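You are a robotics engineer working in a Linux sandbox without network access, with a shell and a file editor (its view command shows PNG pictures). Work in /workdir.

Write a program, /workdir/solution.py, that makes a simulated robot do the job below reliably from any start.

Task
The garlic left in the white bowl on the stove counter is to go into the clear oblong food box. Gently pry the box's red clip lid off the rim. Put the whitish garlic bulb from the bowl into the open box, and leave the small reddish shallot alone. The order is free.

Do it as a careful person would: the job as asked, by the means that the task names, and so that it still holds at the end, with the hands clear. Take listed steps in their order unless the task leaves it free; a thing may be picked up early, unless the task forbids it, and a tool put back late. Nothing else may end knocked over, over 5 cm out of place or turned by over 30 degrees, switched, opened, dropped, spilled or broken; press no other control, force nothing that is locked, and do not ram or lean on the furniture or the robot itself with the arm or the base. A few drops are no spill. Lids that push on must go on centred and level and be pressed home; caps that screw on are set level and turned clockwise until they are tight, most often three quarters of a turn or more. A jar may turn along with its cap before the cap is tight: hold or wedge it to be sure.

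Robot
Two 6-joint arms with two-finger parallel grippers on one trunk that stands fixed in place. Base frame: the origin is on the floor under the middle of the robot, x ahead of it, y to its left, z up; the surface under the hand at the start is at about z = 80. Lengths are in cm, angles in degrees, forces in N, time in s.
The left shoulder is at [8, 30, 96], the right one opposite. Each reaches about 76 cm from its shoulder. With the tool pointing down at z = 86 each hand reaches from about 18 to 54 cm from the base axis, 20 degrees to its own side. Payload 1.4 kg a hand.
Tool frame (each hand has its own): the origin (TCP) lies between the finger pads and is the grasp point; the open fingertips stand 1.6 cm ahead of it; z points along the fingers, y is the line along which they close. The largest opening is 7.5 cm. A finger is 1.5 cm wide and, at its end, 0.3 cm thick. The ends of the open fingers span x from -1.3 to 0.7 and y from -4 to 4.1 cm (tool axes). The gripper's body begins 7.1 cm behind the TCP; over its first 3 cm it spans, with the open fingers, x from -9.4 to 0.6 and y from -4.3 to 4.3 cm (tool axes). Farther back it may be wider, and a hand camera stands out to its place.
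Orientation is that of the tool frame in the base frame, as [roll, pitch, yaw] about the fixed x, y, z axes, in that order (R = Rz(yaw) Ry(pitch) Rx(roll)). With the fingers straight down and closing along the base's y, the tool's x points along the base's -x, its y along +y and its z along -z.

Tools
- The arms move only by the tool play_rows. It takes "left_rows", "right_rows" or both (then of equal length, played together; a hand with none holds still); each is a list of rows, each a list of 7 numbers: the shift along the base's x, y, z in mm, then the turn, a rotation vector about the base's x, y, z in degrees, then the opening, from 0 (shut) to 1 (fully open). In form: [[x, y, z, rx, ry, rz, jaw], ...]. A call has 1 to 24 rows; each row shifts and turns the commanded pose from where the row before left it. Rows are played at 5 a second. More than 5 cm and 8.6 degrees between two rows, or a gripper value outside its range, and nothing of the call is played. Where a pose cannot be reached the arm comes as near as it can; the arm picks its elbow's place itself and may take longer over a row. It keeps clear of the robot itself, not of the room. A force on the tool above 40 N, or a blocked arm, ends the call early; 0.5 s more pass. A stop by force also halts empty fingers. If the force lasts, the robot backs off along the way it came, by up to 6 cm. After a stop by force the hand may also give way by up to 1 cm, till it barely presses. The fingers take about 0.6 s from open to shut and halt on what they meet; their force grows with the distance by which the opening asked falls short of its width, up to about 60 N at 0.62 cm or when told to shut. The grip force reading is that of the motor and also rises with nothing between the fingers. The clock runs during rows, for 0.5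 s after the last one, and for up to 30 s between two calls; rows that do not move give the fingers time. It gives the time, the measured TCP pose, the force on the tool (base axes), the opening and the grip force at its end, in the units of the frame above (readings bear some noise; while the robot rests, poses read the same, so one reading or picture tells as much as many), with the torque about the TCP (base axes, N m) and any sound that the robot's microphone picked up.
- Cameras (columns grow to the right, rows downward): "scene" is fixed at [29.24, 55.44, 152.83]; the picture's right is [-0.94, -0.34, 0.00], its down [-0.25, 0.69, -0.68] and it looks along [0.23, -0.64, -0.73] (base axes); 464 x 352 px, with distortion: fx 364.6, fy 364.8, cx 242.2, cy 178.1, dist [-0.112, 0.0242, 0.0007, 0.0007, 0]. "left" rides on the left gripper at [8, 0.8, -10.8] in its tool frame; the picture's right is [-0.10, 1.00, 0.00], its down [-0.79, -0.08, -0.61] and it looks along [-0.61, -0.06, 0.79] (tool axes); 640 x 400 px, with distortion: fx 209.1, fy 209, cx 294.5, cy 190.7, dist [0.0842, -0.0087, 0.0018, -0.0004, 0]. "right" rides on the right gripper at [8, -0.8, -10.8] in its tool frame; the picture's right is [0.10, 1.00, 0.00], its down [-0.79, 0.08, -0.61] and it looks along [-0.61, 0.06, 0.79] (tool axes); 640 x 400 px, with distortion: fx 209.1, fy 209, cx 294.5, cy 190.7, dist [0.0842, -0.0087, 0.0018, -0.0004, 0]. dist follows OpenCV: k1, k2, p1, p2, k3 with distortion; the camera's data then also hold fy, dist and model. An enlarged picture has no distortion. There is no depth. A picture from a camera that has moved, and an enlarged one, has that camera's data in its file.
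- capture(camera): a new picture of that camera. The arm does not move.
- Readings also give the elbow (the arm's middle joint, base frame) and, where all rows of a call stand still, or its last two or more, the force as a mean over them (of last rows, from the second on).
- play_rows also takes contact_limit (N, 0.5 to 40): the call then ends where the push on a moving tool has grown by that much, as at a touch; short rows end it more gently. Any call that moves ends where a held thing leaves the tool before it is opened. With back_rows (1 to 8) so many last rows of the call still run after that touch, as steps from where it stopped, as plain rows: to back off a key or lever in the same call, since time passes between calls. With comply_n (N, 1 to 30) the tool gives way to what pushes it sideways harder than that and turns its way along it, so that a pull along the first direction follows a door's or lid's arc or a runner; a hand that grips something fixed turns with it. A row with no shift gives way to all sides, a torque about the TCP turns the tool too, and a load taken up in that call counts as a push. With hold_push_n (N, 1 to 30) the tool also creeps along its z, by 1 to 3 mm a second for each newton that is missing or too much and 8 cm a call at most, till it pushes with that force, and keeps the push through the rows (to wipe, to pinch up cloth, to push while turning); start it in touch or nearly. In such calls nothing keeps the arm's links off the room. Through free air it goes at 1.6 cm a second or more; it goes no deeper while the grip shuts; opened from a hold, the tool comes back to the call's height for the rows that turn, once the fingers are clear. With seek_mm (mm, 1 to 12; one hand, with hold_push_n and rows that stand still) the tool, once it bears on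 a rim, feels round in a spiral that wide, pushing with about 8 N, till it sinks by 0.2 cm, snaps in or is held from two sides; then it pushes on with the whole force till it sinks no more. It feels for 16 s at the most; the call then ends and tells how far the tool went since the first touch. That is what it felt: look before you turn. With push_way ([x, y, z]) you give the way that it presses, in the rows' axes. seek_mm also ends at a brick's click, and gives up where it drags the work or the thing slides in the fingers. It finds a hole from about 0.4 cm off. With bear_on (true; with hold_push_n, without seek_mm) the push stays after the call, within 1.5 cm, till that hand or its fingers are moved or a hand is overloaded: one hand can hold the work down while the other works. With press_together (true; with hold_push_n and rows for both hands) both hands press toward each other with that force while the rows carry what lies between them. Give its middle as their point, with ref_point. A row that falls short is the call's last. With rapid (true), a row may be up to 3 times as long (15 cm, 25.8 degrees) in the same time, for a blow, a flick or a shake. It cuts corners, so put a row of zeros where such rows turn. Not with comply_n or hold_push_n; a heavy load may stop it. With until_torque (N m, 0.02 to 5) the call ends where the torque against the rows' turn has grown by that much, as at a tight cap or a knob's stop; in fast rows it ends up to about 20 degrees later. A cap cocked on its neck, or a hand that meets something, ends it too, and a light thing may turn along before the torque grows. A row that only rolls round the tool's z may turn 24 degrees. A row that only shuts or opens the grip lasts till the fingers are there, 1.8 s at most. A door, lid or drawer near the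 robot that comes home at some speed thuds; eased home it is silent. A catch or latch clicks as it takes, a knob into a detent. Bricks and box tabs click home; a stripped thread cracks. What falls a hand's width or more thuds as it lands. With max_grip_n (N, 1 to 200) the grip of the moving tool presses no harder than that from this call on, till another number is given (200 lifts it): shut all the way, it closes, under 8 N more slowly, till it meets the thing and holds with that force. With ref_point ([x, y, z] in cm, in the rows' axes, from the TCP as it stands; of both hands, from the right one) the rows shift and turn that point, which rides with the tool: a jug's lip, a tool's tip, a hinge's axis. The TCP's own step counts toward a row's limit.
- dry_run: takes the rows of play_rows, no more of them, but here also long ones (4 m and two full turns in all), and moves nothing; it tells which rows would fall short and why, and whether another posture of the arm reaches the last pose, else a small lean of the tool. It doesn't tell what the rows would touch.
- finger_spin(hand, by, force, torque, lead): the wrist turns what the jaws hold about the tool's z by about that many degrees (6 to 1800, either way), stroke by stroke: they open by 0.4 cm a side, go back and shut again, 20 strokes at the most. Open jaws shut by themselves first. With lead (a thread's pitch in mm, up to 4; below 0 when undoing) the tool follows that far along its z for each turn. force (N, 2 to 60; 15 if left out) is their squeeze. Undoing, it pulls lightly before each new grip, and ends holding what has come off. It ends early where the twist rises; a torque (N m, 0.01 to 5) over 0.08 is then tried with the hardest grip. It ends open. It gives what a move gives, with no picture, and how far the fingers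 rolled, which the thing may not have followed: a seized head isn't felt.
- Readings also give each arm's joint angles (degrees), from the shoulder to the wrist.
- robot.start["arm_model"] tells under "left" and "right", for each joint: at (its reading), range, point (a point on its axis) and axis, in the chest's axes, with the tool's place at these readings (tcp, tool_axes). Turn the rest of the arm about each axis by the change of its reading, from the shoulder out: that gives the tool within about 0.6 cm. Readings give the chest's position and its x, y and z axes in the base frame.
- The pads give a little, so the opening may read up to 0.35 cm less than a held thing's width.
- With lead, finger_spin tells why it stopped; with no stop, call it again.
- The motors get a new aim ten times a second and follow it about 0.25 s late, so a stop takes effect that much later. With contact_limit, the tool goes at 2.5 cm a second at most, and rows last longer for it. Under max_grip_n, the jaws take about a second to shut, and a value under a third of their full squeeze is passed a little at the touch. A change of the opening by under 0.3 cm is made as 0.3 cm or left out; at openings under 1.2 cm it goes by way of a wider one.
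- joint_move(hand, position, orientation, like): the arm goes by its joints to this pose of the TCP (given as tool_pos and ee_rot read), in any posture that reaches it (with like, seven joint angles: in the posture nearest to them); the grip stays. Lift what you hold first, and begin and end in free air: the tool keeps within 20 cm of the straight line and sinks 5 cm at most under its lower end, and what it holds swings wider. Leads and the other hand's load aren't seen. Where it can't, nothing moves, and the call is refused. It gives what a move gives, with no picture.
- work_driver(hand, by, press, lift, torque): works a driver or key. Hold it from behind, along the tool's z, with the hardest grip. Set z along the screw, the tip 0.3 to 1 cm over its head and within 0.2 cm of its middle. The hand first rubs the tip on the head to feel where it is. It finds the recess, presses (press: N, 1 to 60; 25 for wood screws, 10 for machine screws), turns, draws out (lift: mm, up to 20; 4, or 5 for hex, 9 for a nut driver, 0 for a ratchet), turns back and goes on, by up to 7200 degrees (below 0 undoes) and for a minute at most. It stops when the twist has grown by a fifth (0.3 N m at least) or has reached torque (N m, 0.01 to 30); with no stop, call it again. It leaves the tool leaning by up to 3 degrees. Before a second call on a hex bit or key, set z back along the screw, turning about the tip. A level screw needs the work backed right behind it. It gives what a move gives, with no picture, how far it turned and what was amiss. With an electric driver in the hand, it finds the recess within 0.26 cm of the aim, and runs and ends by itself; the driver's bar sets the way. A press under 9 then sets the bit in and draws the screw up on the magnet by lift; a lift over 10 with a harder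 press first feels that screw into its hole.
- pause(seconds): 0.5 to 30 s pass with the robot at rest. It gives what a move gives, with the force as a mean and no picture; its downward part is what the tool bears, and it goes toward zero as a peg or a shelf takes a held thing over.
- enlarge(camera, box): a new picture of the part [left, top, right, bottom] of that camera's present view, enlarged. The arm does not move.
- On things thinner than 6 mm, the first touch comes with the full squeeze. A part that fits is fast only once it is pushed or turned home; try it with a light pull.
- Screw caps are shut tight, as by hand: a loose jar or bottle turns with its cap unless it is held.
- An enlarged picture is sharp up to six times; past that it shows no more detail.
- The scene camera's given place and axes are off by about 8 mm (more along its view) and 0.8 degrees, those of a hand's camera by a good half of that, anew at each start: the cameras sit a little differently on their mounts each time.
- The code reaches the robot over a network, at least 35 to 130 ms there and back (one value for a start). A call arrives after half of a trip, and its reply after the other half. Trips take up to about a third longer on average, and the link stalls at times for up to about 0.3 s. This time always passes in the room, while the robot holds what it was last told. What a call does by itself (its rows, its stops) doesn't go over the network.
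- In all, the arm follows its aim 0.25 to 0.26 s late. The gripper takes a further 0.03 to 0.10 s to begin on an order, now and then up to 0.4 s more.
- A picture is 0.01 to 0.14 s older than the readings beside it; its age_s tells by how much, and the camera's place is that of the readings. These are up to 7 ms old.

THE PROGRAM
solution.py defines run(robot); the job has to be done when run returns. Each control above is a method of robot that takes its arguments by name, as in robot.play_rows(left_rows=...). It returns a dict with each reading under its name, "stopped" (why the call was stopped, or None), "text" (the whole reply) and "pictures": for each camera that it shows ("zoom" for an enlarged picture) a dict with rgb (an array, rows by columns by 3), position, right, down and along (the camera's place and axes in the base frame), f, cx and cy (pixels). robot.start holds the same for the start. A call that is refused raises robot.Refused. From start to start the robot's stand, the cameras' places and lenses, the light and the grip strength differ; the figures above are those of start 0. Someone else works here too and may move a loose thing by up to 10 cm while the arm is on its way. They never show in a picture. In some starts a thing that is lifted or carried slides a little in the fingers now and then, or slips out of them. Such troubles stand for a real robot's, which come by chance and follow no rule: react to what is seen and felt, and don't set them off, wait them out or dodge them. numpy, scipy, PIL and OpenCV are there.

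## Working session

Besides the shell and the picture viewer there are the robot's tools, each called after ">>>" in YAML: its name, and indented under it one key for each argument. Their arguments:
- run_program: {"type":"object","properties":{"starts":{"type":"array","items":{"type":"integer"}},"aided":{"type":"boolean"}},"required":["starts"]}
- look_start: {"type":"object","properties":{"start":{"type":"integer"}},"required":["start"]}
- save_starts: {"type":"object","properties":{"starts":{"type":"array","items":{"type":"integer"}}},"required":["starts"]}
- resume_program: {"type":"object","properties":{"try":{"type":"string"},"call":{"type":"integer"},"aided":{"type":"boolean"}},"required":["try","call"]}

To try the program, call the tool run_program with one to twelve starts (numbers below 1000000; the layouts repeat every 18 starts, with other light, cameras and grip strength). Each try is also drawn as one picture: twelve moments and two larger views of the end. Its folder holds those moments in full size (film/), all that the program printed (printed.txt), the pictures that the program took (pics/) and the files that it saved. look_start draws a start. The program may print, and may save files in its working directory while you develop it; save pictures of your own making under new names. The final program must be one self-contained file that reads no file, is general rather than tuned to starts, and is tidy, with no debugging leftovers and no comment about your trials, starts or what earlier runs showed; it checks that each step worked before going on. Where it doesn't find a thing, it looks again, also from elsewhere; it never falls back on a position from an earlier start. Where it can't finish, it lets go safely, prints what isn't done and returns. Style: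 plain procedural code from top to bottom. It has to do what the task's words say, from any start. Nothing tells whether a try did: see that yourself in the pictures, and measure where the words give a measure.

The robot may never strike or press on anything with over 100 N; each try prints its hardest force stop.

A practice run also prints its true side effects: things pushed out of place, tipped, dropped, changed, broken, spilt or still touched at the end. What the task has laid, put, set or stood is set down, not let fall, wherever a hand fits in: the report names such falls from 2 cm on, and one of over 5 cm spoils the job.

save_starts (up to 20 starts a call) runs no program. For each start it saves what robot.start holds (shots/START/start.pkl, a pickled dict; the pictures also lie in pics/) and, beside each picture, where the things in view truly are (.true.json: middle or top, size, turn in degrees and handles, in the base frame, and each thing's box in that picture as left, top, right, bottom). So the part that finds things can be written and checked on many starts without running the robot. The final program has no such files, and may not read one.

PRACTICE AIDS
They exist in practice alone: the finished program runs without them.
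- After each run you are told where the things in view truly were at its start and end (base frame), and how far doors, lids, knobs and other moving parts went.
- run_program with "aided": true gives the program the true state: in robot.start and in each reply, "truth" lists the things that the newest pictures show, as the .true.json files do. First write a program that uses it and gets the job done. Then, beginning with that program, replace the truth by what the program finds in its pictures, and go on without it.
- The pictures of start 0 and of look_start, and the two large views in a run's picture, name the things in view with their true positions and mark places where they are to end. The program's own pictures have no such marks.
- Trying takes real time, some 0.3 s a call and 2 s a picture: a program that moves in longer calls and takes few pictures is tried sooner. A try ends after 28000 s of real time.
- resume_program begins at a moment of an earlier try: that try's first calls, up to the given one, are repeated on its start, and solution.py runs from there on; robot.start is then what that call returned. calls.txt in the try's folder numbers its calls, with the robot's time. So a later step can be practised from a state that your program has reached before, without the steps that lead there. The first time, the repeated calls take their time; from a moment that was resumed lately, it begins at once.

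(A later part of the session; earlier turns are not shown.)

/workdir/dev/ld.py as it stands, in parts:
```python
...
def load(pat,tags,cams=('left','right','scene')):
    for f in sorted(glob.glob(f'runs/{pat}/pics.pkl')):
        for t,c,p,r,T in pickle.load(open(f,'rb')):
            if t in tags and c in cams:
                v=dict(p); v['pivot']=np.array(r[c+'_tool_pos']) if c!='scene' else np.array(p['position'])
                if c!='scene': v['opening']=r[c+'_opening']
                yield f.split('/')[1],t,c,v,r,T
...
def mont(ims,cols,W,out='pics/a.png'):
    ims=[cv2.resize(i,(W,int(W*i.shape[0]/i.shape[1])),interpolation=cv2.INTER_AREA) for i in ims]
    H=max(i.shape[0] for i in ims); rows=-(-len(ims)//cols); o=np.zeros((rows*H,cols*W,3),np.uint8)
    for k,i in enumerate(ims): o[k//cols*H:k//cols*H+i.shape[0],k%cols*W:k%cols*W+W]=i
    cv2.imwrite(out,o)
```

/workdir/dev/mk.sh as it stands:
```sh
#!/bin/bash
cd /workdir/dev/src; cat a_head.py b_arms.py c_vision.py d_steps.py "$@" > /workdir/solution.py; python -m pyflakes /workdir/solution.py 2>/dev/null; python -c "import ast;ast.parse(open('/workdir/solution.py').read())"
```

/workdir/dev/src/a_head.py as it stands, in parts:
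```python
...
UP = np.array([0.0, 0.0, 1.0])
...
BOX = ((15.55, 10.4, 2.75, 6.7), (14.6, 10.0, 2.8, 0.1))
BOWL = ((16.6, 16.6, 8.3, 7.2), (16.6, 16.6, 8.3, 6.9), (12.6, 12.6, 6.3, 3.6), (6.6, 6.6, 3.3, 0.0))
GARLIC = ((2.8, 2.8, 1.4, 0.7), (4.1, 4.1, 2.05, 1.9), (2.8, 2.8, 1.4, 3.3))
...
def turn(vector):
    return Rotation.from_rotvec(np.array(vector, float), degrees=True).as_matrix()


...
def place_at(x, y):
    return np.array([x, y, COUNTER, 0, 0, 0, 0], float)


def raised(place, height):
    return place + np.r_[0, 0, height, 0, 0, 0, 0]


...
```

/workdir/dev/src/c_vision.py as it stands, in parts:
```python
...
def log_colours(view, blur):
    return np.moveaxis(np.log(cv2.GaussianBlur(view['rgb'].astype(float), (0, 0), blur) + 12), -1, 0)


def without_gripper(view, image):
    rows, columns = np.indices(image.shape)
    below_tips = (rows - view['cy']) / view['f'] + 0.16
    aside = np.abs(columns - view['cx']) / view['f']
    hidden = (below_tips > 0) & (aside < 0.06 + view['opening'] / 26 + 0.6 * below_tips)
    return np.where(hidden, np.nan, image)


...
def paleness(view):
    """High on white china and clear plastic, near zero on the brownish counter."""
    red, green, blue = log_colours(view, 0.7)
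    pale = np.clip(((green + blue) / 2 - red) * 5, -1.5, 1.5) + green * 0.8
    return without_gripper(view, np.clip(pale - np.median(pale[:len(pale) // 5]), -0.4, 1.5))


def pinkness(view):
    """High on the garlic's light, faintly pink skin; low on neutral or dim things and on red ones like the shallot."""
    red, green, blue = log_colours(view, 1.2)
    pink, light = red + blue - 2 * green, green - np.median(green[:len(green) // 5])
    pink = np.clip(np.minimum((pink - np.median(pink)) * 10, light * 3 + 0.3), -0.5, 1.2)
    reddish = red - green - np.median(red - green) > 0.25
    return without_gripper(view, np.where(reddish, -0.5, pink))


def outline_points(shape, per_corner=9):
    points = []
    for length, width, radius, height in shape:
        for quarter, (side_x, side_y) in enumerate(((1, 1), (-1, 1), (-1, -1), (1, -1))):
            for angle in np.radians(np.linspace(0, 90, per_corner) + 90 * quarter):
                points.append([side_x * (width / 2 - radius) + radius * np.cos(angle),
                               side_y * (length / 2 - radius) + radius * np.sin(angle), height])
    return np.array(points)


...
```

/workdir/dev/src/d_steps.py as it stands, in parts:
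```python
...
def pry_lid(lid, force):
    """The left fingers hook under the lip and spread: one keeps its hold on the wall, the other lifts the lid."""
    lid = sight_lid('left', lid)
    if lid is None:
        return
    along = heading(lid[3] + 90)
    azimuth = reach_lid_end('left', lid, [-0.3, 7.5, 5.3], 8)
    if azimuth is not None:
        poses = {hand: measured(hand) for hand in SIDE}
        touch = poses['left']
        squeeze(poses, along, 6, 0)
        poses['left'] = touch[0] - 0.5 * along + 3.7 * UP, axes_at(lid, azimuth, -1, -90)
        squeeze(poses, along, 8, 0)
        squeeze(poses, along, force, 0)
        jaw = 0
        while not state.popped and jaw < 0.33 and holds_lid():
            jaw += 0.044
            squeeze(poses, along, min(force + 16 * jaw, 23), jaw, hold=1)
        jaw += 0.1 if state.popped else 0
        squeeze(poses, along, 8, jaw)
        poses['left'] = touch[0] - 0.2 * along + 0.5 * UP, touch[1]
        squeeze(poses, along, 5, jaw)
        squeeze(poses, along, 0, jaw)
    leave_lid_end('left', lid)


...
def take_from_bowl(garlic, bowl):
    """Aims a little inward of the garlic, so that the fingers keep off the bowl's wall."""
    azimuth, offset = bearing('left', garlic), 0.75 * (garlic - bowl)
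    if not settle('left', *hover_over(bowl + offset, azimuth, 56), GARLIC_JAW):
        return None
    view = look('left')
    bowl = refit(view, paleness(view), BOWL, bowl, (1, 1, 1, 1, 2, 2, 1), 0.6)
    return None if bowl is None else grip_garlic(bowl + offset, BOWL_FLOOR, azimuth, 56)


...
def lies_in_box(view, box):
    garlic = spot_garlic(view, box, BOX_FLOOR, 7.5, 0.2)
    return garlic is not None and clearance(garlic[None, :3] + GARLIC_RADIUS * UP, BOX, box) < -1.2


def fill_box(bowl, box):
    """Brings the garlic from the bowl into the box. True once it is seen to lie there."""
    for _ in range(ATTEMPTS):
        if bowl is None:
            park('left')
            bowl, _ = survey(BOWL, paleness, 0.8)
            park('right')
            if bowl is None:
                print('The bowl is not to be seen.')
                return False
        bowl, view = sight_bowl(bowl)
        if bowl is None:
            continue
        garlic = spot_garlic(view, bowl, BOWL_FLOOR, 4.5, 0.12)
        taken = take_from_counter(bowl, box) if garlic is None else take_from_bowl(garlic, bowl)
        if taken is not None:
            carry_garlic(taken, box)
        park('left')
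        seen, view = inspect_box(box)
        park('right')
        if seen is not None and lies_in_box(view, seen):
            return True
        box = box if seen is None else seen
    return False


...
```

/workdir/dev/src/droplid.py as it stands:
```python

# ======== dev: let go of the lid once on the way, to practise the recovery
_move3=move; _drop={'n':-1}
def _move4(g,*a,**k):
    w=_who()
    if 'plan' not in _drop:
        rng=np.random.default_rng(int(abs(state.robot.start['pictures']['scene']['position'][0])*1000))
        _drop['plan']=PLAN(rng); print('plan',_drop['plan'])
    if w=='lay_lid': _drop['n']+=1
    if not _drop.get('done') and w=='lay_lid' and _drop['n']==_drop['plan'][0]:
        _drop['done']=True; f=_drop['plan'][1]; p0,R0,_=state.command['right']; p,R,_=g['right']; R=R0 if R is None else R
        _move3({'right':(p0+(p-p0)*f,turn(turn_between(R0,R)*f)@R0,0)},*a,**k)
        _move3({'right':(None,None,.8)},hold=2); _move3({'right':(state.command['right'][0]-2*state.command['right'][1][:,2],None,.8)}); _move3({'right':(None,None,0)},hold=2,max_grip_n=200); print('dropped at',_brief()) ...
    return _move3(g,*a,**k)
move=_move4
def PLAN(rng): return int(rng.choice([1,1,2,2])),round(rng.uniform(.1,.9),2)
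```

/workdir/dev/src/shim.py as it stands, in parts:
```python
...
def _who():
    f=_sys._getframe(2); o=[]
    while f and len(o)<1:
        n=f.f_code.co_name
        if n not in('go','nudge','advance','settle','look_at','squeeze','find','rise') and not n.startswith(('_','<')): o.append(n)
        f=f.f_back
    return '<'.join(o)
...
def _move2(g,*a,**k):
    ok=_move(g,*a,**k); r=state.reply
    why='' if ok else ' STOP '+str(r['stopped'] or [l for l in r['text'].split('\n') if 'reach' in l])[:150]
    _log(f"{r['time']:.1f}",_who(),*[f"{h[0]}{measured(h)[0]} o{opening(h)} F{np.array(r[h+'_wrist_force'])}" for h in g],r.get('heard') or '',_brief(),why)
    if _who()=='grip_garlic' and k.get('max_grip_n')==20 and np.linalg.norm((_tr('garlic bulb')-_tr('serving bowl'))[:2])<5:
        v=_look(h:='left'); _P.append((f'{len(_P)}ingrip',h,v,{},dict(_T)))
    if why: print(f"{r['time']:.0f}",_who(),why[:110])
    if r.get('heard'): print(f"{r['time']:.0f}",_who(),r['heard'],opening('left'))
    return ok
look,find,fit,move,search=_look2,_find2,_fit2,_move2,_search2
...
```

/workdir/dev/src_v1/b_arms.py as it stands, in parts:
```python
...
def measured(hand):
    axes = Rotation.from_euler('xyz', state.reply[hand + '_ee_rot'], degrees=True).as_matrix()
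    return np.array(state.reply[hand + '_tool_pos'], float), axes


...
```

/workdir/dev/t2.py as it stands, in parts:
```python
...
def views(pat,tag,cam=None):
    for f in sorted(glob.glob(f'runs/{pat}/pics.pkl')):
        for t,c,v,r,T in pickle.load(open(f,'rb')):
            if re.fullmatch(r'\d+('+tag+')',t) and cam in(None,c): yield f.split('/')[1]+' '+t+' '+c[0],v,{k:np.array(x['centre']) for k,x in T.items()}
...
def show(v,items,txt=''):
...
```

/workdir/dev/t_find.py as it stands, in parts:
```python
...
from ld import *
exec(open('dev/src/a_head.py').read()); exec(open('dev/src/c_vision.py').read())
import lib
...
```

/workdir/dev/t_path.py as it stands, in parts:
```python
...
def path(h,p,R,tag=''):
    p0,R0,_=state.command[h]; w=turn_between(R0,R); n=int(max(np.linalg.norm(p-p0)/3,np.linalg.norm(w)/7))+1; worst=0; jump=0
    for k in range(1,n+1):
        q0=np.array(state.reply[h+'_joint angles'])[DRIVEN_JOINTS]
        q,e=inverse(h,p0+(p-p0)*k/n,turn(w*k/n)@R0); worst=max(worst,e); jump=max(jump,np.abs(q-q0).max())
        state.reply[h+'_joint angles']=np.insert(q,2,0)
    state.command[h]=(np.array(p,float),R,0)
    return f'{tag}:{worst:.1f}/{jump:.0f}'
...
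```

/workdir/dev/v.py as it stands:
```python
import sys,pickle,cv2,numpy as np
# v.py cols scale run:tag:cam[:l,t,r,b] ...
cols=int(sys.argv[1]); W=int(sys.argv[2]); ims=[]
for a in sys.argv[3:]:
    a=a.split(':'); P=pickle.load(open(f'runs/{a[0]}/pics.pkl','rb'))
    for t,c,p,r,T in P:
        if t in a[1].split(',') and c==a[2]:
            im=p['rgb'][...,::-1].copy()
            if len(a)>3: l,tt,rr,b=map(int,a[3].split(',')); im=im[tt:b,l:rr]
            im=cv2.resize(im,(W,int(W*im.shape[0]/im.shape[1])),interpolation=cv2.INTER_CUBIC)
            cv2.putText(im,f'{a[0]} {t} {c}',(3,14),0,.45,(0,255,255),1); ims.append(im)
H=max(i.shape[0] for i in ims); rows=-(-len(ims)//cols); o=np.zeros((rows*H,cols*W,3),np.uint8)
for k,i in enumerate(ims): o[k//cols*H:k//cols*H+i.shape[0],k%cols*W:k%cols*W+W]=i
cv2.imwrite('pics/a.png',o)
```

```bash
cd /workdir && for r in 024_start21 026_start24; do grep -E "pry_lid|pinch_lid" runs/$r/log.txt | sed -E 's/ G\[.*\]//; s/ B\[.* L/ L/' | cut -c1-150 | head -9; done; grep -E "pry_lid" runs/026_start21/log.txt | sed -E 's/ G\[.*\]//; s/ B\[.* L/ L/' | cut -c1-150 | sed -n '15,18p'; python dev/v.py 2 640 026_start24:11inspect_box,19inspect_box:right:150,0,450,188 026_start21:23inspect_box:right:150,0,450,188 026_start22:20inspect_box:right:150,0,450,188
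```

```text
9.8 pinch_lid r[ 46.5 -19.5  95.7] o3.81 F[ 0.4 -0.8 -0.1]  L[51.5 -6.  86.6]y-90.0t0 
15.9 pinch_lid r[ 49.1 -15.4  87.5] o0.87 F[2.4 0.  1.1]  L[51.5 -6.  86.6]y-90.0t0 
21.5 pry_lid l[49.3  4.2 87.6] o0.0 F[ 0.2  5.1 -1.7] r[ 49.1 -15.3  87.5] o0.87 F[ 3.  -4.2 -0.2]  L[51.6 -6.  86.6]y-90.0t0 
23.7 pry_lid l[49.1  3.6 90.7] o0.0 F[-1.6  7.   0.8] r[ 49.  -15.   87.7] o0.96 F[-1.7 -6.7  1.4]  L[51.6 -6.  88.6]y-91.0t12 
24.7 pry_lid l[49.   3.4 91. ] o0.0 F[ 0.3 11.4  0.4] r[ 48.8 -14.8  87.7] o0.96 F[  1.4 -12.5  -1.1]  L[51.6 -6.1 88.8]y-92.0t14 
25.7 pry_lid l[49.   3.3 91.1] o0.39 F[-2.7 12.3  0.7] r[ 48.8 -14.8  87.6] o0.99 F[  0.6 -10.7   0.1] pop L[51.6 -6.2 89. ]y-92.0t16 
26.8 pry_lid l[49.1  3.6 91.1] o1.08 F[ 0.6  6.3 -2.7] r[ 48.8 -15.1  87.5] o0.99 F[-0.4 -7.5  0.6]  L[51.6 -6.2 89. ]y-93.0t17 
28.4 pry_lid l[49.2  3.9 87.5] o1.11 F[ 3.3  2.8 -3. ] r[ 48.8 -15.2  87.5] o0.87 F[-2.6 -3.3  1.3]  L[51.4 -5.8 87.1]y-91.0t3 
29.4 pry_lid l[49.3  4.2 87.5] o1.11 F[ 0.7 -1.3 -1.7] r[ 48.9 -15.4  87.5] o0.87 F[-2.6  0.7  1.5]  L[51.4 -5.8 87.1]y-90.0t3 
9.2 pinch_lid r[ 46.1 -18.5  95. ] o3.81 F[-1.   0.5  2. ]  L[51.5 -6.  86.6]y-90.0t0 
14.8 pinch_lid r[ 51.4 -14.8  87.2] o0.84 F[ 0.6 -1.1  0.2]  L[51.6 -5.5 87.1]y-90.0t4 
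20.3 pry_lid l[51.6  3.9 84.1] o0.0 F[ 4.   4.8 -2.8] r[ 51.2 -14.2  87.1] o0.84 F[-2.3 -4.1  0.4]  L[51.3 -5.  87.1]y-90.0t3 
21.9 pry_lid l[51.6  3.9 87.2] o0.0 F[-0.9  8.   1.9] r[ 51.2 -14.3  87.2] o0.9 F[ 2.4 -6.2  0.1]  L[51.1 -5.2 88.8]y-89.0t8 
22.8 pry_lid l[51.4  3.8 87.3] o0.0 F[ 1.  14.  -1.8] r[ 51.1 -14.2  87.3] o0.9 F[  1.4 -12.6   0.2]  L[51.  -5.2 88.9]y-88.0t8 
23.8 pry_lid l[51.3  3.8 87.3] o0.42 F[ 1.8 14.8 -2.6] r[ 51.  -14.2  87.3] o0.88 F[ -0.6 -12.3   0.7]  L[50.9 -5.2 88.7]y-88.0t7 
24.8 pry_lid l[51.2  3.7 87.2] o0.64 F[-3.4 16.4  0.2] r[ 51.  -14.2  87.3] o0.88 F[ -1.1 -12.9   0.7]  L[50.9 -5.2 88.6]y-88.0t7 
25.8 pry_lid l[51.1  3.7 87.2] o1.03 F[ 0.2 15.3 -1.1] r[ 51.  -14.2  87.3] o0.88 F[  1.2 -14.2   0.8]  L[50.9 -5.2 88.5]y-88.0t6 
26.8 pry_lid l[51.1  3.7 87.2] o1.21 F[-0.6 15.3 -1.4] r[ 51.  -14.2  87.2] o0.88 F[ -0.6 -14.9   0.3]  L[50.9 -5.2 88.4]y-87.0t6 
58.4 pry_lid l[49.5  4.7 87.3] o0.0 F[-0.7  4.5 -0.7] r[ 48.7 -14.1  87.6] o0.87 F[ 3.1 -4.3 -3.4]  L[51.4 -5.  86.6]y-92.0t0 
60.5 pry_lid l[49.5  4.5 90.5] o0.0 F[-2.4  6.8  1.6] r[ 48.6 -14.1  87.6] o0.96 F[-1.  -6.2  1. ]  L[51.7 -5.2 88.5]y-93.0t13 
61.8 pry_lid l[49.4  4.1 90.9] o0.0 F[ 2.4 13.7 -2.4] r[ 48.3 -13.8  87.2] o0.99 F[ -1.1 -14.4   1.3]  L[51.5 -5.3 88.5]y-95.0t15 
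62.8 pry_lid l[49.4  4.  91.1] o0.39 F[-0.2 13.8  1.4] r[ 48.3 -13.7  87.2] o1.02 F[ -0.3 -13.9  -0.8] pop L[51.6 -5.3 88.8]y-96.0t18 
```

View /workdir/pics/a.png

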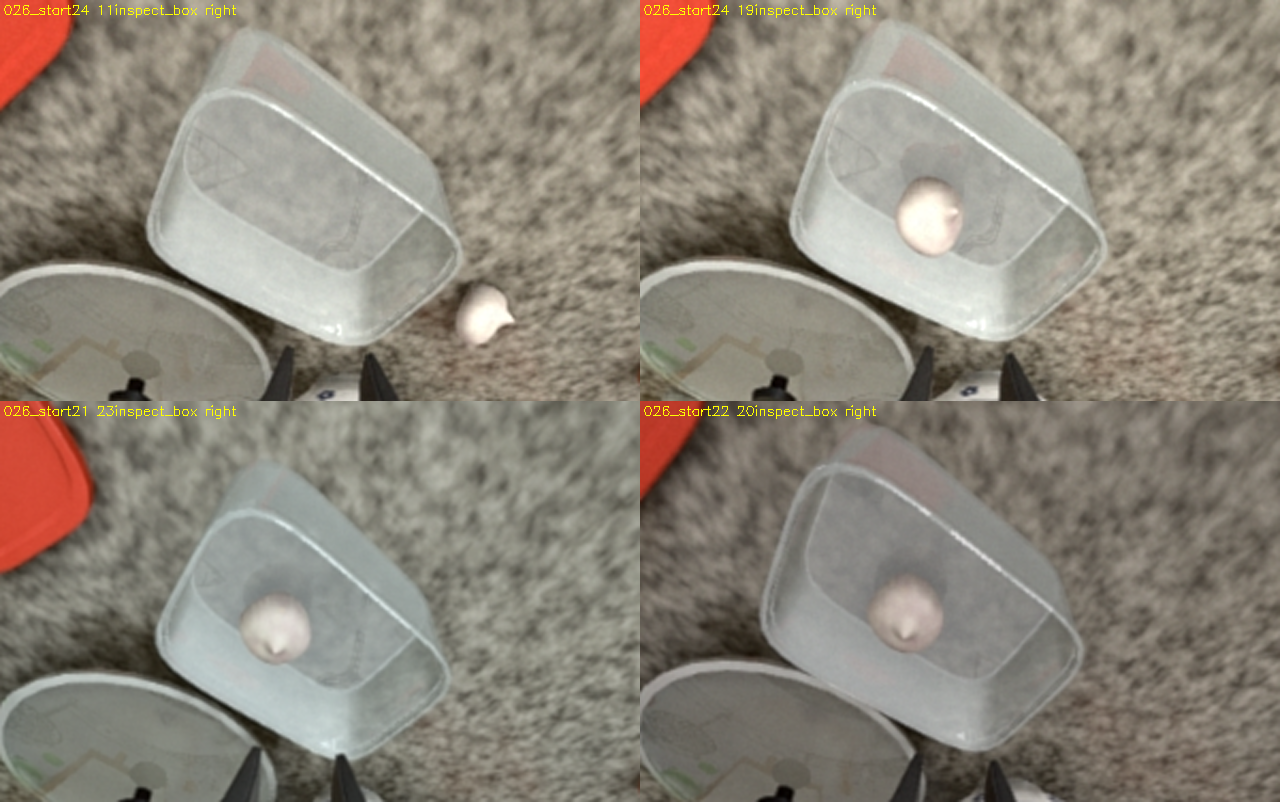

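```bash
cd /workdir && cat > dev/t7.py <<'E'
import sys,os; sys.path.insert(0,'dev')
from t2 import *
cache='dev/t7.pkl'; data=pickle.load(open(cache,'rb')) if os.path.exists(cache) else {}
for tag,name,shape in(('sight_bowl','serving bowl',BOWL),('inspect_box','food box',BOX)):
    for n,v,T in views('0[2-9][1-9]*',tag):
        if n in data or (shape==BOWL and v['pivot'][0]<T[name][0]-14): continue
        p=find(v,paleness(v),shape,place_at(*T[name][:2]),4,.6); data[n]=(tag,v,p,T['garlic bulb'][:2]-T[name][:2])
pickle.dump(data,open(cache,'wb'))
def mk(a,b,c,lo=-.5,hi=1.5):
    def f(v):
        r,g,bl=log_colours(v,1.2); x=a*(r-g)+b*r+c*(bl-g)
        x=np.clip(x-np.median(x[:80]),-3,3); return without_gripper(v,np.where(r-g-np.median(r-g)>.25,-1,x))
    return f
def ev(f,label):
    o=label
    for tag,floor,rad in(('sight_bowl',1.4,4.5),('inspect_box',.4,7.5)):
        pos=[];neg=[];err=[]
        for n,(t,v,p,d) in data.items():
            if t!=tag or p is None: continue
            P,S=search(v,f(v),GARLIC,raised(p,floor),rad,.4)
            if tag=='inspect_box':
                loc=(P[:,:3]-p[:3])@turn(UP*p[3]); ins=(abs(loc[:,0])<3.9)&(abs(loc[:,1])<6.2); P,S=P[ins],S[ins]
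            if np.linalg.norm(d)<6: pos.append(S[0]); err.append(np.linalg.norm(P[0,:2]-p[:2]-d))
            else: neg.append(S[0])
        o+=f' | {tag} pos {len(pos)} {np.sort(pos)[:3].round(2).tolist()} med {np.median(pos):.2f} neg {len(neg)} {np.sort(neg)[-2:].round(2).tolist()} err {max(err):.1f}'
    print(o)
if __name__=='__main__':
    ev(pinkness,'pink')
    for w in((5,0,0),(5,.5,0),(5,1,0),(5,1.5,0),(5,1,2),(5,0,-3),(5,.5,-3)): ev(mk(*w),str(w))
E
python dev/t7.py
```

```text
pink | sight_bowl pos 21 [0.35, 0.35, 0.36] med 0.38 neg 19 [0.08, 0.09] err 1.5 | inspect_box pos 19 [0.12, 0.15, 0.15] med 0.29 neg 27 [0.13, 0.13] err 7.1
(5, 0, 0) | sight_bowl pos 21 [0.2, 0.2, 0.21] med 0.24 neg 19 [0.04, 0.05] err 1.4 | inspect_box pos 19 [0.1, 0.12, 0.15] med 0.28 neg 27 [0.03, 0.03] err 0.5
(5, 0.5, 0) | sight_bowl pos 21 [0.24, 0.26, 0.27] med 0.29 neg 19 [0.05, 0.05] err 0.9 | inspect_box pos 19 [0.24, 0.26, 0.29] med 0.44 neg 27 [0.04, 0.04] err 0.5
(5, 1, 0) | sight_bowl pos 21 [0.28, 0.31, 0.32] med 0.35 neg 19 [0.08, 0.08] err 0.9 | inspect_box pos 19 [0.38, 0.41, 0.44] med 0.57 neg 27 [0.06, 0.06] err 0.5
(5, 1.5, 0) | sight_bowl pos 21 [0.34, 0.36, 0.36] med 0.40 neg 19 [0.11, 0.11] err 1.1 | inspect_box pos 19 [0.5, 0.55, 0.58] med 0.71 neg 27 [0.08, 0.09] err 0.5
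(5, 1, 2) | sight_bowl pos 21 [0.29, 0.31, 0.31] med 0.34 neg 19 [0.1, 0.1] err 0.9 | inspect_box pos 19 [0.36, 0.38, 0.4] med 0.51 neg 27 [0.08, 0.09] err 0.5
(5, 0, -3) | sight_bowl pos 21 [0.21, 0.23, 0.23] med 0.26 neg 19 [0.09, 0.09] err 2.9 | inspect_box pos 19 [0.12, 0.18, 0.23] med 0.36 neg 27 [0.03, 0.03] err 0.5
(5, 0.5, -3) | sight_bowl pos 21 [0.21, 0.21, 0.22] med 0.25 neg 19 [0.08, 0.08] err 0.9 | inspect_box pos 19 [0.25, 0.32, 0.36] med 0.52 neg 27 [0.03, 0.03] err 0.5
```

```bash
cd /workdir && cat > dev/t8.py <<'E'
import sys; sys.path.insert(0,'dev')
from t7 import *
V=list(views('02*','search_counter|take_from_counter'))
def evc(f,label):
    pos=[];neg=[]
    for n,v,T in V:
        g=T['garlic bulb']; c=v['position']+v['along']*0; 
        cen=v['pivot'][:2]+(v['axes'][:2,2] if 'axes' in v else v['along'][:2])*8
        P,S=search(v,f(v),GARLIC,place_at(*cen),26,.65)
        d=np.linalg.norm(P[:,:2]-g[:2],axis=1); oncounter=g[2]<82.3
        if oncounter and d.min()<1: pos.append(S[d<3].max())
        k=np.argmax(np.where(d>9,S,-9)); neg.append((round(float(S[k]),2),P[k,:2].round().tolist()))
    print(label,'pos',np.sort(pos).round(2).tolist(),'\n  neg',sorted(neg)[-6:])
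evc(pinkness,'pink')
for w in((5,1,0),(5,1.5,0),(5,1,2),(5,1,4)): evc(mk(*w),str(w))
E
python dev/t8.py
```

```text
pink pos [0.04, 0.06, 0.06, 0.09, 0.32, 0.34, 0.46, 0.54, 0.59, 0.61, 0.62, 0.65, 0.66, 0.66, 0.66, 0.68, 0.74, 0.76, 0.77, 0.97, 1.17] 
  neg [(0.31, [46.0, -7.0]), (0.32, [35.0, -10.0]), (0.33, [59.0, 30.0]), (0.37, [46.0, -10.0]), (0.38, [52.0, -13.0]), (0.42, [53.0, -23.0])]
(5, 1, 0) pos [0.03, 0.06, 0.07, 0.08, 0.25, 0.26, 0.38, 0.41, 0.45, 0.46, 0.49, 0.54, 0.56, 0.59, 0.61, 0.62, 0.64, 0.66, 0.67, 0.76, 0.76] 
  neg [(0.29, [72.0, -25.0]), (0.35, [59.0, 30.0]), (0.36, [52.0, -23.0]), (0.42, [29.0, -1.0]), (0.43, [52.0, -13.0]), (0.54, [53.0, -14.0])]
(5, 1.5, 0) pos [0.06, 0.06, 0.06, 0.07, 0.28, 0.32, 0.53, 0.61, 0.65, 0.7, 0.74, 0.8, 0.87, 0.91, 0.92, 0.92, 0.92, 0.93, 0.96, 1.04, 1.09] 
  neg [(0.36, [29.0, 4.0]), (0.38, [62.0, 29.0]), (0.39, [52.0, -23.0]), (0.45, [52.0, -13.0]), (0.58, [53.0, -14.0]), (0.6, [29.0, -1.0])]
(5, 1, 2) pos [0.06, 0.07, 0.08, 0.1, 0.33, 0.34, 0.5, 0.51, 0.56, 0.58, 0.61, 0.64, 0.67, 0.72, 0.73, 0.73, 0.74, 0.75, 0.76, 0.96, 0.97] 
  neg [(0.35, [72.0, -8.0]), (0.36, [59.0, 30.0]), (0.39, [53.0, -23.0]), (0.45, [52.0, -13.0]), (0.46, [29.0, -1.0]), (0.55, [53.0, -14.0])]
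(5, 1, 4) pos [0.08, 0.08, 0.08, 0.13, 0.4, 0.41, 0.61, 0.61, 0.66, 0.7, 0.72, 0.73, 0.77, 0.81, 0.81, 0.83, 0.84, 0.84, 0.88, 1.15, 1.18] 
  neg [(0.47, [52.0, -13.0]), (0.49, [29.0, -1.0]), (0.51, [59.0, -7.0]), (0.51, [73.0, -7.0]), (0.53, [72.0, -8.0]), (0.56, [53.0, -14.0])]
```

```bash
cd /workdir && cat >> dev/t8.py <<'E'
E
python - <<'E'
import sys; sys.path.insert(0,'dev')
s=open('dev/t8.py').read().split("evc(pinkness")[0]; exec(s)
def mk2(a,b,c):
    def f(view):
        red, green, blue = log_colours(view, 1.2)
        tint, light = red + c*blue - (1+c)*green, red - np.median(red[:len(red) // 5])
        glow = np.minimum((tint - np.median(tint)) * a + light*b, light * 3 + 0.3)
        reddish = red - green - np.median(red - green) > 0.25
        return without_gripper(view, np.where(reddish, -0.5, np.clip(glow,-.5,2)))
    return f
for w in((7,.7,.5),(7,1,.5),(8,.7,.6),(6,.7,.4)): evc(mk2(*w),str(w)); ev(mk2(*w),'')
E
```

```text
(7, 0.7, 0.5) pos [0.07, 0.07, 0.09, 0.09, 0.36, 0.38, 0.51, 0.6, 0.62, 0.62, 0.68, 0.68, 0.7, 0.73, 0.75, 0.77, 0.8, 0.8, 0.81, 0.97, 1.15] 
  neg [(0.24, [46.0, -21.0]), (0.24, [46.0, -7.0]), (0.35, [59.0, 30.0]), (0.39, [52.0, -13.0]), (0.41, [53.0, -23.0]), (0.43, [53.0, -14.0])]
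 | sight_bowl pos 21 [0.32, 0.34, 0.34] med 0.37 neg 19 [0.09, 0.09] err 1.5 | inspect_box pos 19 [0.32, 0.32, 0.33] med 0.50 neg 27 [0.09, 0.09] err 0.5
(7, 1, 0.5) pos [0.06, 0.07, 0.08, 0.09, 0.38, 0.38, 0.56, 0.69, 0.69, 0.72, 0.79, 0.8, 0.85, 0.86, 0.9, 0.92, 0.92, 0.93, 0.95, 1.04, 1.24] 
  neg [(0.26, [66.0, 20.0]), (0.27, [66.0, 20.0]), (0.36, [59.0, 30.0]), (0.38, [52.0, -13.0]), (0.41, [53.0, -23.0]), (0.42, [53.0, -14.0])]
 | sight_bowl pos 21 [0.32, 0.35, 0.35] med 0.39 neg 19 [0.09, 0.1] err 1.5 | inspect_box pos 19 [0.4, 0.41, 0.42] med 0.58 neg 27 [0.1, 0.11] err 0.5
(8, 0.7, 0.6) pos [0.06, 0.06, 0.08, 0.1, 0.39, 0.4, 0.55, 0.67, 0.67, 0.67, 0.72, 0.74, 0.75, 0.78, 0.8, 0.81, 0.84, 0.86, 0.88, 1.03, 1.24] 
  neg [(0.26, [52.0, -13.0]), (0.29, [46.0, -7.0]), (0.37, [59.0, 30.0]), (0.4, [52.0, -13.0]), (0.43, [53.0, -14.0]), (0.44, [53.0, -23.0])]
 | sight_bowl pos 21 [0.34, 0.37, 0.37] med 0.41 neg 19 [0.09, 0.09] err 1.5 | inspect_box pos 19 [0.32, 0.33, 0.34] med 0.52 neg 27 [0.11, 0.11] err 0.5
(6, 0.7, 0.4) pos [0.07, 0.07, 0.09, 0.1, 0.34, 0.34, 0.47, 0.54, 0.57, 0.57, 0.63, 0.64, 0.67, 0.69, 0.71, 0.73, 0.74, 0.74, 0.76, 0.89, 1.07] 
  neg [(0.21, [68.0, 7.0]), (0.22, [46.0, -21.0]), (0.32, [59.0, 30.0]), (0.38, [53.0, -23.0]), (0.39, [52.0, -13.0]), (0.44, [53.0, -14.0])]
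 | sight_bowl pos 21 [0.29, 0.3, 0.31] med 0.34 neg 19 [0.08, 0.09] err 1.5 | inspect_box pos 19 [0.31, 0.31, 0.33] med 0.48 neg 27 [0.07, 0.08] err 0.5
```

```bash
cd /workdir && python - <<'E'
def sub(path, old, new):
    s=open(path).read(); assert s.count(old)==1,(path,old,s.count(old)); open(path,'w').write(s.replace(old,new))
def between(path, a, b, new):
    s=open(path).read(); i=s.index(a); j=s.index(b,i); open(path,'w').write(s[:i]+new+s[j:])
between('dev/src/c_vision.py','def pinkness','def outline_points','''def pinkness(view):
    """High on the garlic's light, faintly pink skin; low on neutral or dim things and on red ones like the shallot."""
    red, green, blue = log_colours(view, 1.2)
    tint, light = red + 0.5 * blue - 1.5 * green, red - np.median(red[:len(red) // 5])
    pink = np.clip(np.minimum((tint - np.median(tint)) * 7 + light, light * 3 + 0.3), -0.5, 2)
    reddish = red - green - np.median(red - green) > 0.25
    return without_gripper(view, np.where(reddish, -0.5, pink))


''')
sub('dev/src/d_steps.py','BOWL_FLOOR, 4.5, 0.12','BOWL_FLOOR, 4.5, 0.15')
sub('dev/src/d_steps.py','BOX_FLOOR, 7.5, 0.2)','BOX_FLOOR, 7.5, 0.22)')
import sys; sys.path.insert(0,'dev')
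from t2 import *
for n,v,T in views('024_start23','sight_bowl'):
    if v['pivot'][0]<55: continue
    p=find(v,paleness(v),BOWL,place_at(*T['serving bowl'][:2]),4,.6); P,S=search(v,pinkness(v),GARLIC,raised(p,1.4),4.5,.3); print(n,round(S[0],2),P[0,:2]-p[:2],(T['garlic bulb']-T['serving bowl'])[:2])
E
cat > dev/pry.py <<'E'
import sys,re,glob,numpy as np
for f in sorted(glob.glob(f'runs/{sys.argv[1]}/log.txt')):
    L=[l for l in open(f) if ' pry_lid' in l]; o=[]; seq=[]; prev=-9
    for l in L:
        t=float(l.split()[0])
        if t-prev>6: seq.append([])
        prev=t; v=[np.array(x.split(),float) for x in re.findall(r'\[([^\]]*)\]',l)]
        seq[-1].append((v[0],v[1],v[2],v[3],float(re.search(r' o([\d.]+)',l)[1]),re.findall(r't(\d+|None)',l)[-1],'pop' in l))
    for s in seq:
        k=next((i for i,x in enumerate(s) if x[6]),None); e=s[k if k is not None else -4]
        print(f.split('/')[1],'POP' if k is not None else '---',f'o{e[4]:.2f} tilt {s[0][5]} {s[1][5]} {s[2][5]} ->{e[5]}  dzL {s[1][0][2]-s[0][0][2]:.1f} {s[2][0][2]-s[0][0][2]:.1f} {e[0][2]-s[0][0][2]:.1f} dzR {s[2][2][2]-s[0][2][2]:.1f} {e[2][2]-s[0][2][2]:.1f} F {e[1][1]:.0f}')
E
python dev/pry.py '02[1-9]*'
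```

```text
024_start23 8sight_bowl l 0.37 [0. 0.] [0. 0.]
024_start23 12sight_bowl l 0.43 [ 3.9 -1.5] [ 2.7 -0.9]
024_start23 21sight_bowl l 0.46 [ 3.9 -1.5] [ 2.7 -0.9]
021_start3 POP o1.04 tilt 1 7 7 ->6  dzL 2.0 2.3 2.3 dzR 0.2 0.2 F 16
022_start0 POP o0.42 tilt 0 11 12 ->12  dzL 2.9 3.0 3.1 dzR 0.1 0.0 F 14
022_start1 POP o0.41 tilt 0 8 10 ->11  dzL 2.3 2.5 2.7 dzR 0.0 -0.1 F 13
022_start4 POP o0.41 tilt 0 10 12 ->13  dzL 2.8 3.3 3.5 dzR 0.2 0.2 F 14
022_start5 POP o0.40 tilt 0 12 13 ->13  dzL 3.0 3.3 3.4 dzR 0.0 -0.1 F 14
022_start7 POP o1.96 tilt 0 10 9 ->13  dzL 2.7 2.9 3.0 dzR -0.1 -0.2 F 18
022_start8 POP o0.41 tilt 0 8 11 ->12  dzL 2.5 2.9 2.9 dzR 0.0 0.0 F 13
023_start17 POP o0.40 tilt 2 8 9 ->9  dzL 2.5 2.8 2.9 dzR 0.2 0.2 F 13
023_start2 POP o0.39 tilt 0 9 11 ->11  dzL 2.4 2.7 2.8 dzR 0.1 0.1 F 15
023_start5 POP o0.40 tilt 0 10 11 ->12  dzL 2.7 2.9 3.0 dzR 0.0 0.0 F 13
024_start18 POP o1.95 tilt 1 13 13 ->15  dzL 3.4 3.4 3.6 dzR -0.1 -0.3 F 17
024_start19 POP o0.40 tilt 3 6 7 ->7  dzL 2.5 3.0 3.0 dzR 0.2 0.2 F 14
024_start20 POP o0.38 tilt 1 10 13 ->14  dzL 2.7 3.1 3.2 dzR -0.3 -0.4 F 15
024_start21 POP o0.39 tilt 0 12 14 ->16  dzL 3.1 3.4 3.5 dzR 0.2 0.1 F 12
024_start22 POP o0.41 tilt 1 12 14 ->14  dzL 3.2 3.5 3.7 dzR -0.3 -0.2 F 14
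024_start23 POP o1.01 tilt 3 8 8 ->7  dzL 2.4 2.6 2.7 dzR -0.1 -0.2 F 16
026_start21 --- o2.55 tilt 0 14 18 ->24  dzL 3.4 3.9 5.1 dzR -0.5 -1.0 F 15
026_start21 POP o0.39 tilt 0 13 15 ->18  dzL 3.2 3.6 3.8 dzR -0.4 -0.4 F 14
026_start22 POP o0.41 tilt 1 8 11 ->10  dzL 2.5 2.9 3.0 dzR -0.1 0.0 F 14
026_start24 POP o1.61 tilt 3 8 8 ->7  dzL 3.1 3.2 3.1 dzR 0.2 0.1 F 16
```

```bash
cd /workdir && python - <<'E'
def sub(path, old, new):
    s=open(path).read(); assert s.count(old)==1,(path,old,s.count(old)); open(path,'w').write(s.replace(old,new))
D='dev/src/d_steps.py'
sub(D,'''        touch = poses['left']
''','''        touch = poses['left']
        steepest_step = touch[0][2] - poses['right'][0][2] + 3.3
''')
sub(D,'''            jaw += 0.044
''','''            jaw += 0.044
            too_high = measured('left')[0][2] - measured('right')[0][2] - steepest_step
            poses['left'] = poses['left'][0] - max(too_high, 0) * UP, poses['left'][1]
''')
sub(D,'0.75 * (garlic - bowl)','0.65 * (garlic - bowl)')
import sys; sys.path.insert(0,'dev')
from t2 import *
ims=[]
for n,v,T in views('026*','take_from_bowl|ingrip'):
    fs=[fit(v,paleness(v),BOWL,raised(place_at(*T['serving bowl'][:2]),z),(2,2,1.5,1,3,3,1)) for z in(-2,-1,0,1,2,3,4)]; p,s=max(fs,key=lambda f:f[1])
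    print(n,p-np.r_[T['serving bowl'][:2],80,0,0,0,0],round(s,2),v['pivot'],T['garlic bulb'])
    if 'ingrip' in n: ims.append(show(v,[(BOWL,p)],n))
mont(ims,3,520)
E
```

```text
026_start21 13take_from_bowl l [-0.3 -0.9  2.6  0.2  2.6  3.2 -0.1] 0.98 [64.3 11.3 95.4] [68.5 11.4 83.5]
026_start21 14ingrip l [-0.8 -0.7  2.4 -0.5  2.6  2.5  0.5] 0.6 [68.1 10.6 86.3] [68.3 10.9 83.5]
026_start22 9take_from_bowl l [-0.4 -0.1  0.2 -0.3 -1.5 -1.7  0.3] 1.0 [59.2  7.8 92.3] [63.5  6.4 83.5]
026_start22 10ingrip l [-0.3  0.1 -0.2  0.4 -1.2 -0.9 -0.4] 0.66 [63.3  6.2 83.2] [63.4  6.1 83.5]
026_start24 9take_from_bowl l [ 0.1  1.1 -0.7  0.1 -0.9 -4.8 -0.2] 0.96 [64.  13.9 89.6] [68.5 11.4 83.5]
026_start24 10ingrip l [ 0.3  0.3 -0.5 -0.1  2.7  0.4  0.1] 0.36 [69.1 12.5 82.3] [68.8 12.2 83.5]
```

View /workdir/pics/a.png

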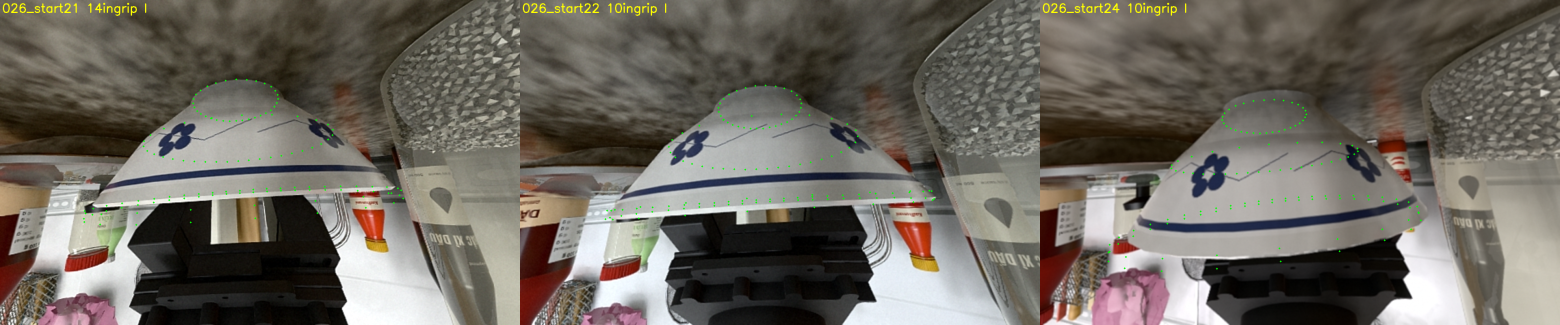

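```bash
cd /workdir && python - <<'E'
s=open('dev/src/shim.py').read(); i=s.index("    if _who()=='grip_garlic' and k.get"); j=s.index("    if why: print(")
open('dev/src/shim.py','w').write(s[:i]+s[j:])
E
dev/mk.sh shim.py droplid.py
```

```text
(no output)
```

>>> run_program:
  starts: [18,19,20,21]
  aided: true

```text
start 18: the program ran to its end; ended at 108 s after 73 calls; force stops 0; side effects: none; picture: runs/027_start18/film.png
truly, at the start (base frame, cm): food box middle [51.5, -6.0, 83.4], turned -90.0 degrees; garlic bulb middle [68.5, 11.4, 83.5], turned -90.0 degrees; shallot middle [47.5, 30.0, 81.7], turned -90.0 degrees; tomato sauce bottle middle [63.0, 36.2, 91.8], turned -90.0 degrees; food box lid middle [51.5, -6.0, 86.6], turned -90.0 degrees; sugar jar middle [68.0, 25.5, 90.7], turned -90.0 degrees; sugar jar lid middle [68.0, 25.5, 100.5], turned -90.0 degrees; annatto oil bottle middle [71.0, -28.5, 91.8], turned -90.0 degrees; serving bowl middle [68.5, 11.4, 83.6], turned -90.0 degrees; stock powder jar middle [74.0, 40.8, 91.2], turned -90.0 degrees; stock powder jar lid middle [74.0, 40.8, 101.5], turned -90.0 degrees; pan lid middle [71.5, -8.6, 85.6], turned -90.0 degrees; brown plate middle [71.5, -8.6, 81.7], turned -90.0 degrees
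truly, at the end (base frame, cm): food box middle [51.1, -5.9, 83.4], turned -88.0 degrees; garlic bulb middle [68.5, 11.4, 83.5], turned -90.0 degrees; shallot middle [47.5, 30.0, 81.7], turned -90.0 degrees; food box lid middle [51.3, -16.9, 84.7], turned -88.0 degrees; tomato sauce bottle middle [63.0, 36.2, 91.8], turned -90.0 degrees; sugar jar lid middle [68.0, 25.5, 100.5], turned -90.0 degrees; sugar jar middle [68.0, 25.5, 90.7], turned -90.0 degrees; annatto oil bottle middle [71.0, -28.5, 91.8], turned -90.0 degrees; stock powder jar lid middle [74.0, 40.8, 101.5], turned -90.0 degrees; stock powder jar middle [74.0, 40.8, 91.2], turned -90.0 degrees; serving bowl middle [68.5, 11.4, 83.6], turned -90.0 degrees; pan lid middle [71.5, -8.6, 85.6], turned -90.0 degrees; brown plate middle [71.5, -8.6, 81.7], turned -90.0 degrees
plan (2, 0.3)
28 pry_lid pop 1.34
dropped at B[51.1 -5.9 83.4]y-88.0t0 L[ 51.3 -16.9  84.7]y-88.0t30 G[68.5 11.4 83.5]
There is no room for the lid.
Not done: the box is not open, and the garlic is still in the bowl.
t 107.7 looks 17

start 19: the program ran to its end; ended at 70 s after 52 calls; force stops 0; side effects: none; picture: runs/027_start19/film.png
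truly, at the start (base frame, cm): food box middle [46.5, -11.0, 83.4], turned -90.0 degrees; garlic bulb middle [63.5, 6.4, 83.5], turned -90.0 degrees; shallot middle [42.5, 25.0, 81.7], turned -90.0 degrees; tomato sauce bottle middle [58.0, 31.2, 91.8], turned -90.0 degrees; food box lid middle [46.5, -11.0, 86.6], turned -90.0 degrees; sugar jar middle [63.0, 20.5, 90.7], turned -90.0 degrees; annatto oil bottle middle [66.0, -33.5, 91.8], turned -90.0 degrees; sugar jar lid middle [63.0, 20.5, 100.5], turned -90.0 degrees; stock powder jar middle [69.0, 35.8, 91.2], turned -90.0 degrees; pan lid middle [66.5, -13.6, 85.6], turned -90.0 degrees; brown plate middle [66.5, -13.6, 81.7], turned -90.0 degrees; stock powder jar lid middle [69.0, 35.8, 101.5], turned -90.0 degrees; serving bowl middle [63.5, 6.4, 83.6], turned -90.0 degrees; hob right zone button middle [60.0, 64.0, 86.0], slid to -0.0 (shut 0.0, open 0.2); salt jar middle [81.0, -39.3, 89.9], turned -90.0 degrees; salt jar lid middle [81.0, -39.3, 99.0], turned -90.0 degrees
truly, at the end (base frame, cm): food box middle [46.3, -10.0, 83.4], turned -89.0 degrees; garlic bulb middle [63.5, 6.4, 83.5], turned -90.0 degrees; food box lid middle [46.3, -21.7, 84.5], turned -88.0 degrees; shallot middle [42.5, 25.0, 81.7], turned -90.0 degrees; tomato sauce bottle middle [58.0, 31.2, 91.8], turned -90.0 degrees; sugar jar lid middle [63.0, 20.5, 100.5], turned -90.0 degrees; sugar jar middle [63.0, 20.5, 90.7], turned -90.0 degrees; annatto oil bottle middle [66.0, -33.5, 91.8], turned -90.0 degrees; stock powder jar lid middle [69.0, 35.8, 101.5], turned -90.0 degrees; stock powder jar middle [69.0, 35.8, 91.2], turned -90.0 degrees; pan lid middle [66.5, -13.6, 85.6], turned -90.0 degrees; brown plate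 middle [66.5, -13.6, 81.7], turned -90.0 degrees; serving bowl middle [63.5, 6.4, 83.6], turned -90.0 degrees; salt jar lid middle [81.0, -39.3, 99.0], turned -90.0 degrees
truly, parts that move: hob right zone button slides from 0 (shut) to 2 (open) mm: -0 at the start, -0 to -0 on the way, -0 at the end
plan (2, 0.26)
25 pry_lid pop 0.4
dropped at B[ 46.3 -10.   83.4]y-89.0t0 L[ 46.3 -21.7  84.5]y-88.0t29 G[63.5  6.4 83.5]
There is no room for the lid.
Not done: the box is not open, and the garlic is still in the bowl.
t 69.8 looks 11

start 20: the program ran to its end; ended at 89 s after 61 calls; force stops 0; side effects: none; picture: runs/027_start20/film.png
truly, at the start (base frame, cm): food box middle [51.5, -11.0, 83.4], turned -90.0 degrees; garlic bulb middle [68.5, 6.4, 83.5], turned -90.0 degrees; shallot middle [47.5, 25.0, 81.7], turned -90.0 degrees; food box lid middle [51.5, -11.0, 86.6], turned -90.0 degrees; tomato sauce bottle middle [63.0, 31.2, 91.8], turned -90.0 degrees; sugar jar middle [68.0, 20.5, 90.7], turned -90.0 degrees; annatto oil bottle middle [71.0, -33.5, 91.8], turned -90.0 degrees; sugar jar lid middle [68.0, 20.5, 100.5], turned -90.0 degrees; stock powder jar middle [74.0, 35.8, 91.2], turned -90.0 degrees; pan lid middle [71.5, -13.6, 85.6], turned -90.0 degrees; brown plate middle [71.5, -13.6, 81.7], turned -90.0 degrees; stock powder jar lid middle [74.0, 35.8, 101.5], turned -90.0 degrees; serving bowl middle [68.5, 6.4, 83.6], turned -90.0 degrees; hob right zone button middle [65.0, 64.0, 86.0], slid to -0.0 (shut 0.0, open 0.2)
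truly, at the end (base frame, cm): food box middle [51.2, -10.9, 83.4], turned -87.0 degrees; garlic bulb middle [51.4, -11.2, 82.5], turned -81.0 degrees; shallot middle [47.5, 25.0, 81.7], turned -90.0 degrees; food box lid middle [51.2, -33.2, 80.5], turned -107.0 degrees; tomato sauce bottle middle [63.0, 31.2, 91.8], turned -90.0 degrees; sugar jar lid middle [68.0, 20.5, 100.5], turned -90.0 degrees; sugar jar middle [68.0, 20.5, 90.7], turned -90.0 degrees; annatto oil bottle middle [71.0, -33.5, 91.8], turned -90.0 degrees; stock powder jar lid middle [74.0, 35.8, 101.5], turned -90.0 degrees; stock powder jar middle [74.0, 35.8, 91.2], turned -90.0 degrees; pan lid middle [71.5, -13.6, 85.6], turned -90.0 degrees; brown plate middle [71.5, -13.6, 81.7], turned -90.0 degrees; serving bowl middle [68.5, 6.4, 83.6], turned -90.0 degrees
truly, parts that move: hob right zone button slides from 0 (shut) to 2 (open) mm: -0 at the start, -0 to -0 on the way, -0 at the end
plan (2, 0.71)
25 pry_lid pop 0.38
dropped at B[ 51.2 -10.9  83.4]y-87.0t0 L[ 51.2 -33.2  80.5]y-107.0t0 G[68.5  6.4 83.5]
Done: the lid is off and the garlic lies in the box.
t 89.0 looks 13

start 21: the program ran to its end; ended at 91 s after 65 calls; force stops 0; side effects: none; picture: runs/027_start21/film.png
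truly, at the start (base frame, cm): food box middle [51.5, -6.0, 83.4], turned -90.0 degrees; garlic bulb middle [68.5, 11.4, 83.5], turned -90.0 degrees; shallot middle [47.5, 30.0, 81.7], turned -90.0 degrees; tomato sauce bottle middle [63.0, 36.2, 91.8], turned -90.0 degrees; food box lid middle [51.5, -6.0, 86.6], turned -90.0 degrees; sugar jar middle [68.0, 25.5, 90.7], turned -90.0 degrees; sugar jar lid middle [68.0, 25.5, 100.5], turned -90.0 degrees; annatto oil bottle middle [71.0, -28.5, 91.8], turned -90.0 degrees; serving bowl middle [68.5, 11.4, 83.6], turned -90.0 degrees; stock powder jar middle [74.0, 40.8, 91.2], turned -90.0 degrees; pan lid middle [71.5, -8.6, 85.6], turned -90.0 degrees; brown plate middle [71.5, -8.6, 81.7], turned -90.0 degrees
truly, at the end (base frame, cm): food box middle [51.6, -5.8, 83.4], turned -93.0 degrees; garlic bulb middle [52.2, -6.4, 82.5], turned -90.0 degrees; shallot middle [47.5, 30.0, 81.7], turned -90.0 degrees; food box lid middle [51.1, -28.3, 80.5], turned -104.0 degrees; tomato sauce bottle middle [63.0, 36.2, 91.8], turned -90.0 degrees; sugar jar lid middle [68.0, 25.5, 100.5], turned -90.0 degrees; sugar jar middle [68.0, 25.5, 90.7], turned -90.0 degrees; annatto oil bottle middle [71.0, -28.5, 91.8], turned -90.0 degrees; stock powder jar lid middle [74.0, 40.8, 101.5], turned -90.0 degrees; stock powder jar middle [74.0, 40.8, 91.2], turned -90.0 degrees; serving bowl middle [68.5, 11.4, 83.6], turned -90.0 degrees; pan lid middle [71.5, -8.6, 85.6], turned -90.0 degrees; brown plate middle [71.5, -8.6, 81.7], turned -90.0 degrees
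plan (2, 0.88)
29 pry_lid pop 1.26
dropped at B[51.6 -5.8 83.4]y-93.0t0 L[ 51.1 -28.3  80.5]y-104.0t0 G[68.5 11.4 83.5]
Done: the lid is off and the garlic lies in the box.
t 90.5 looks 13
```

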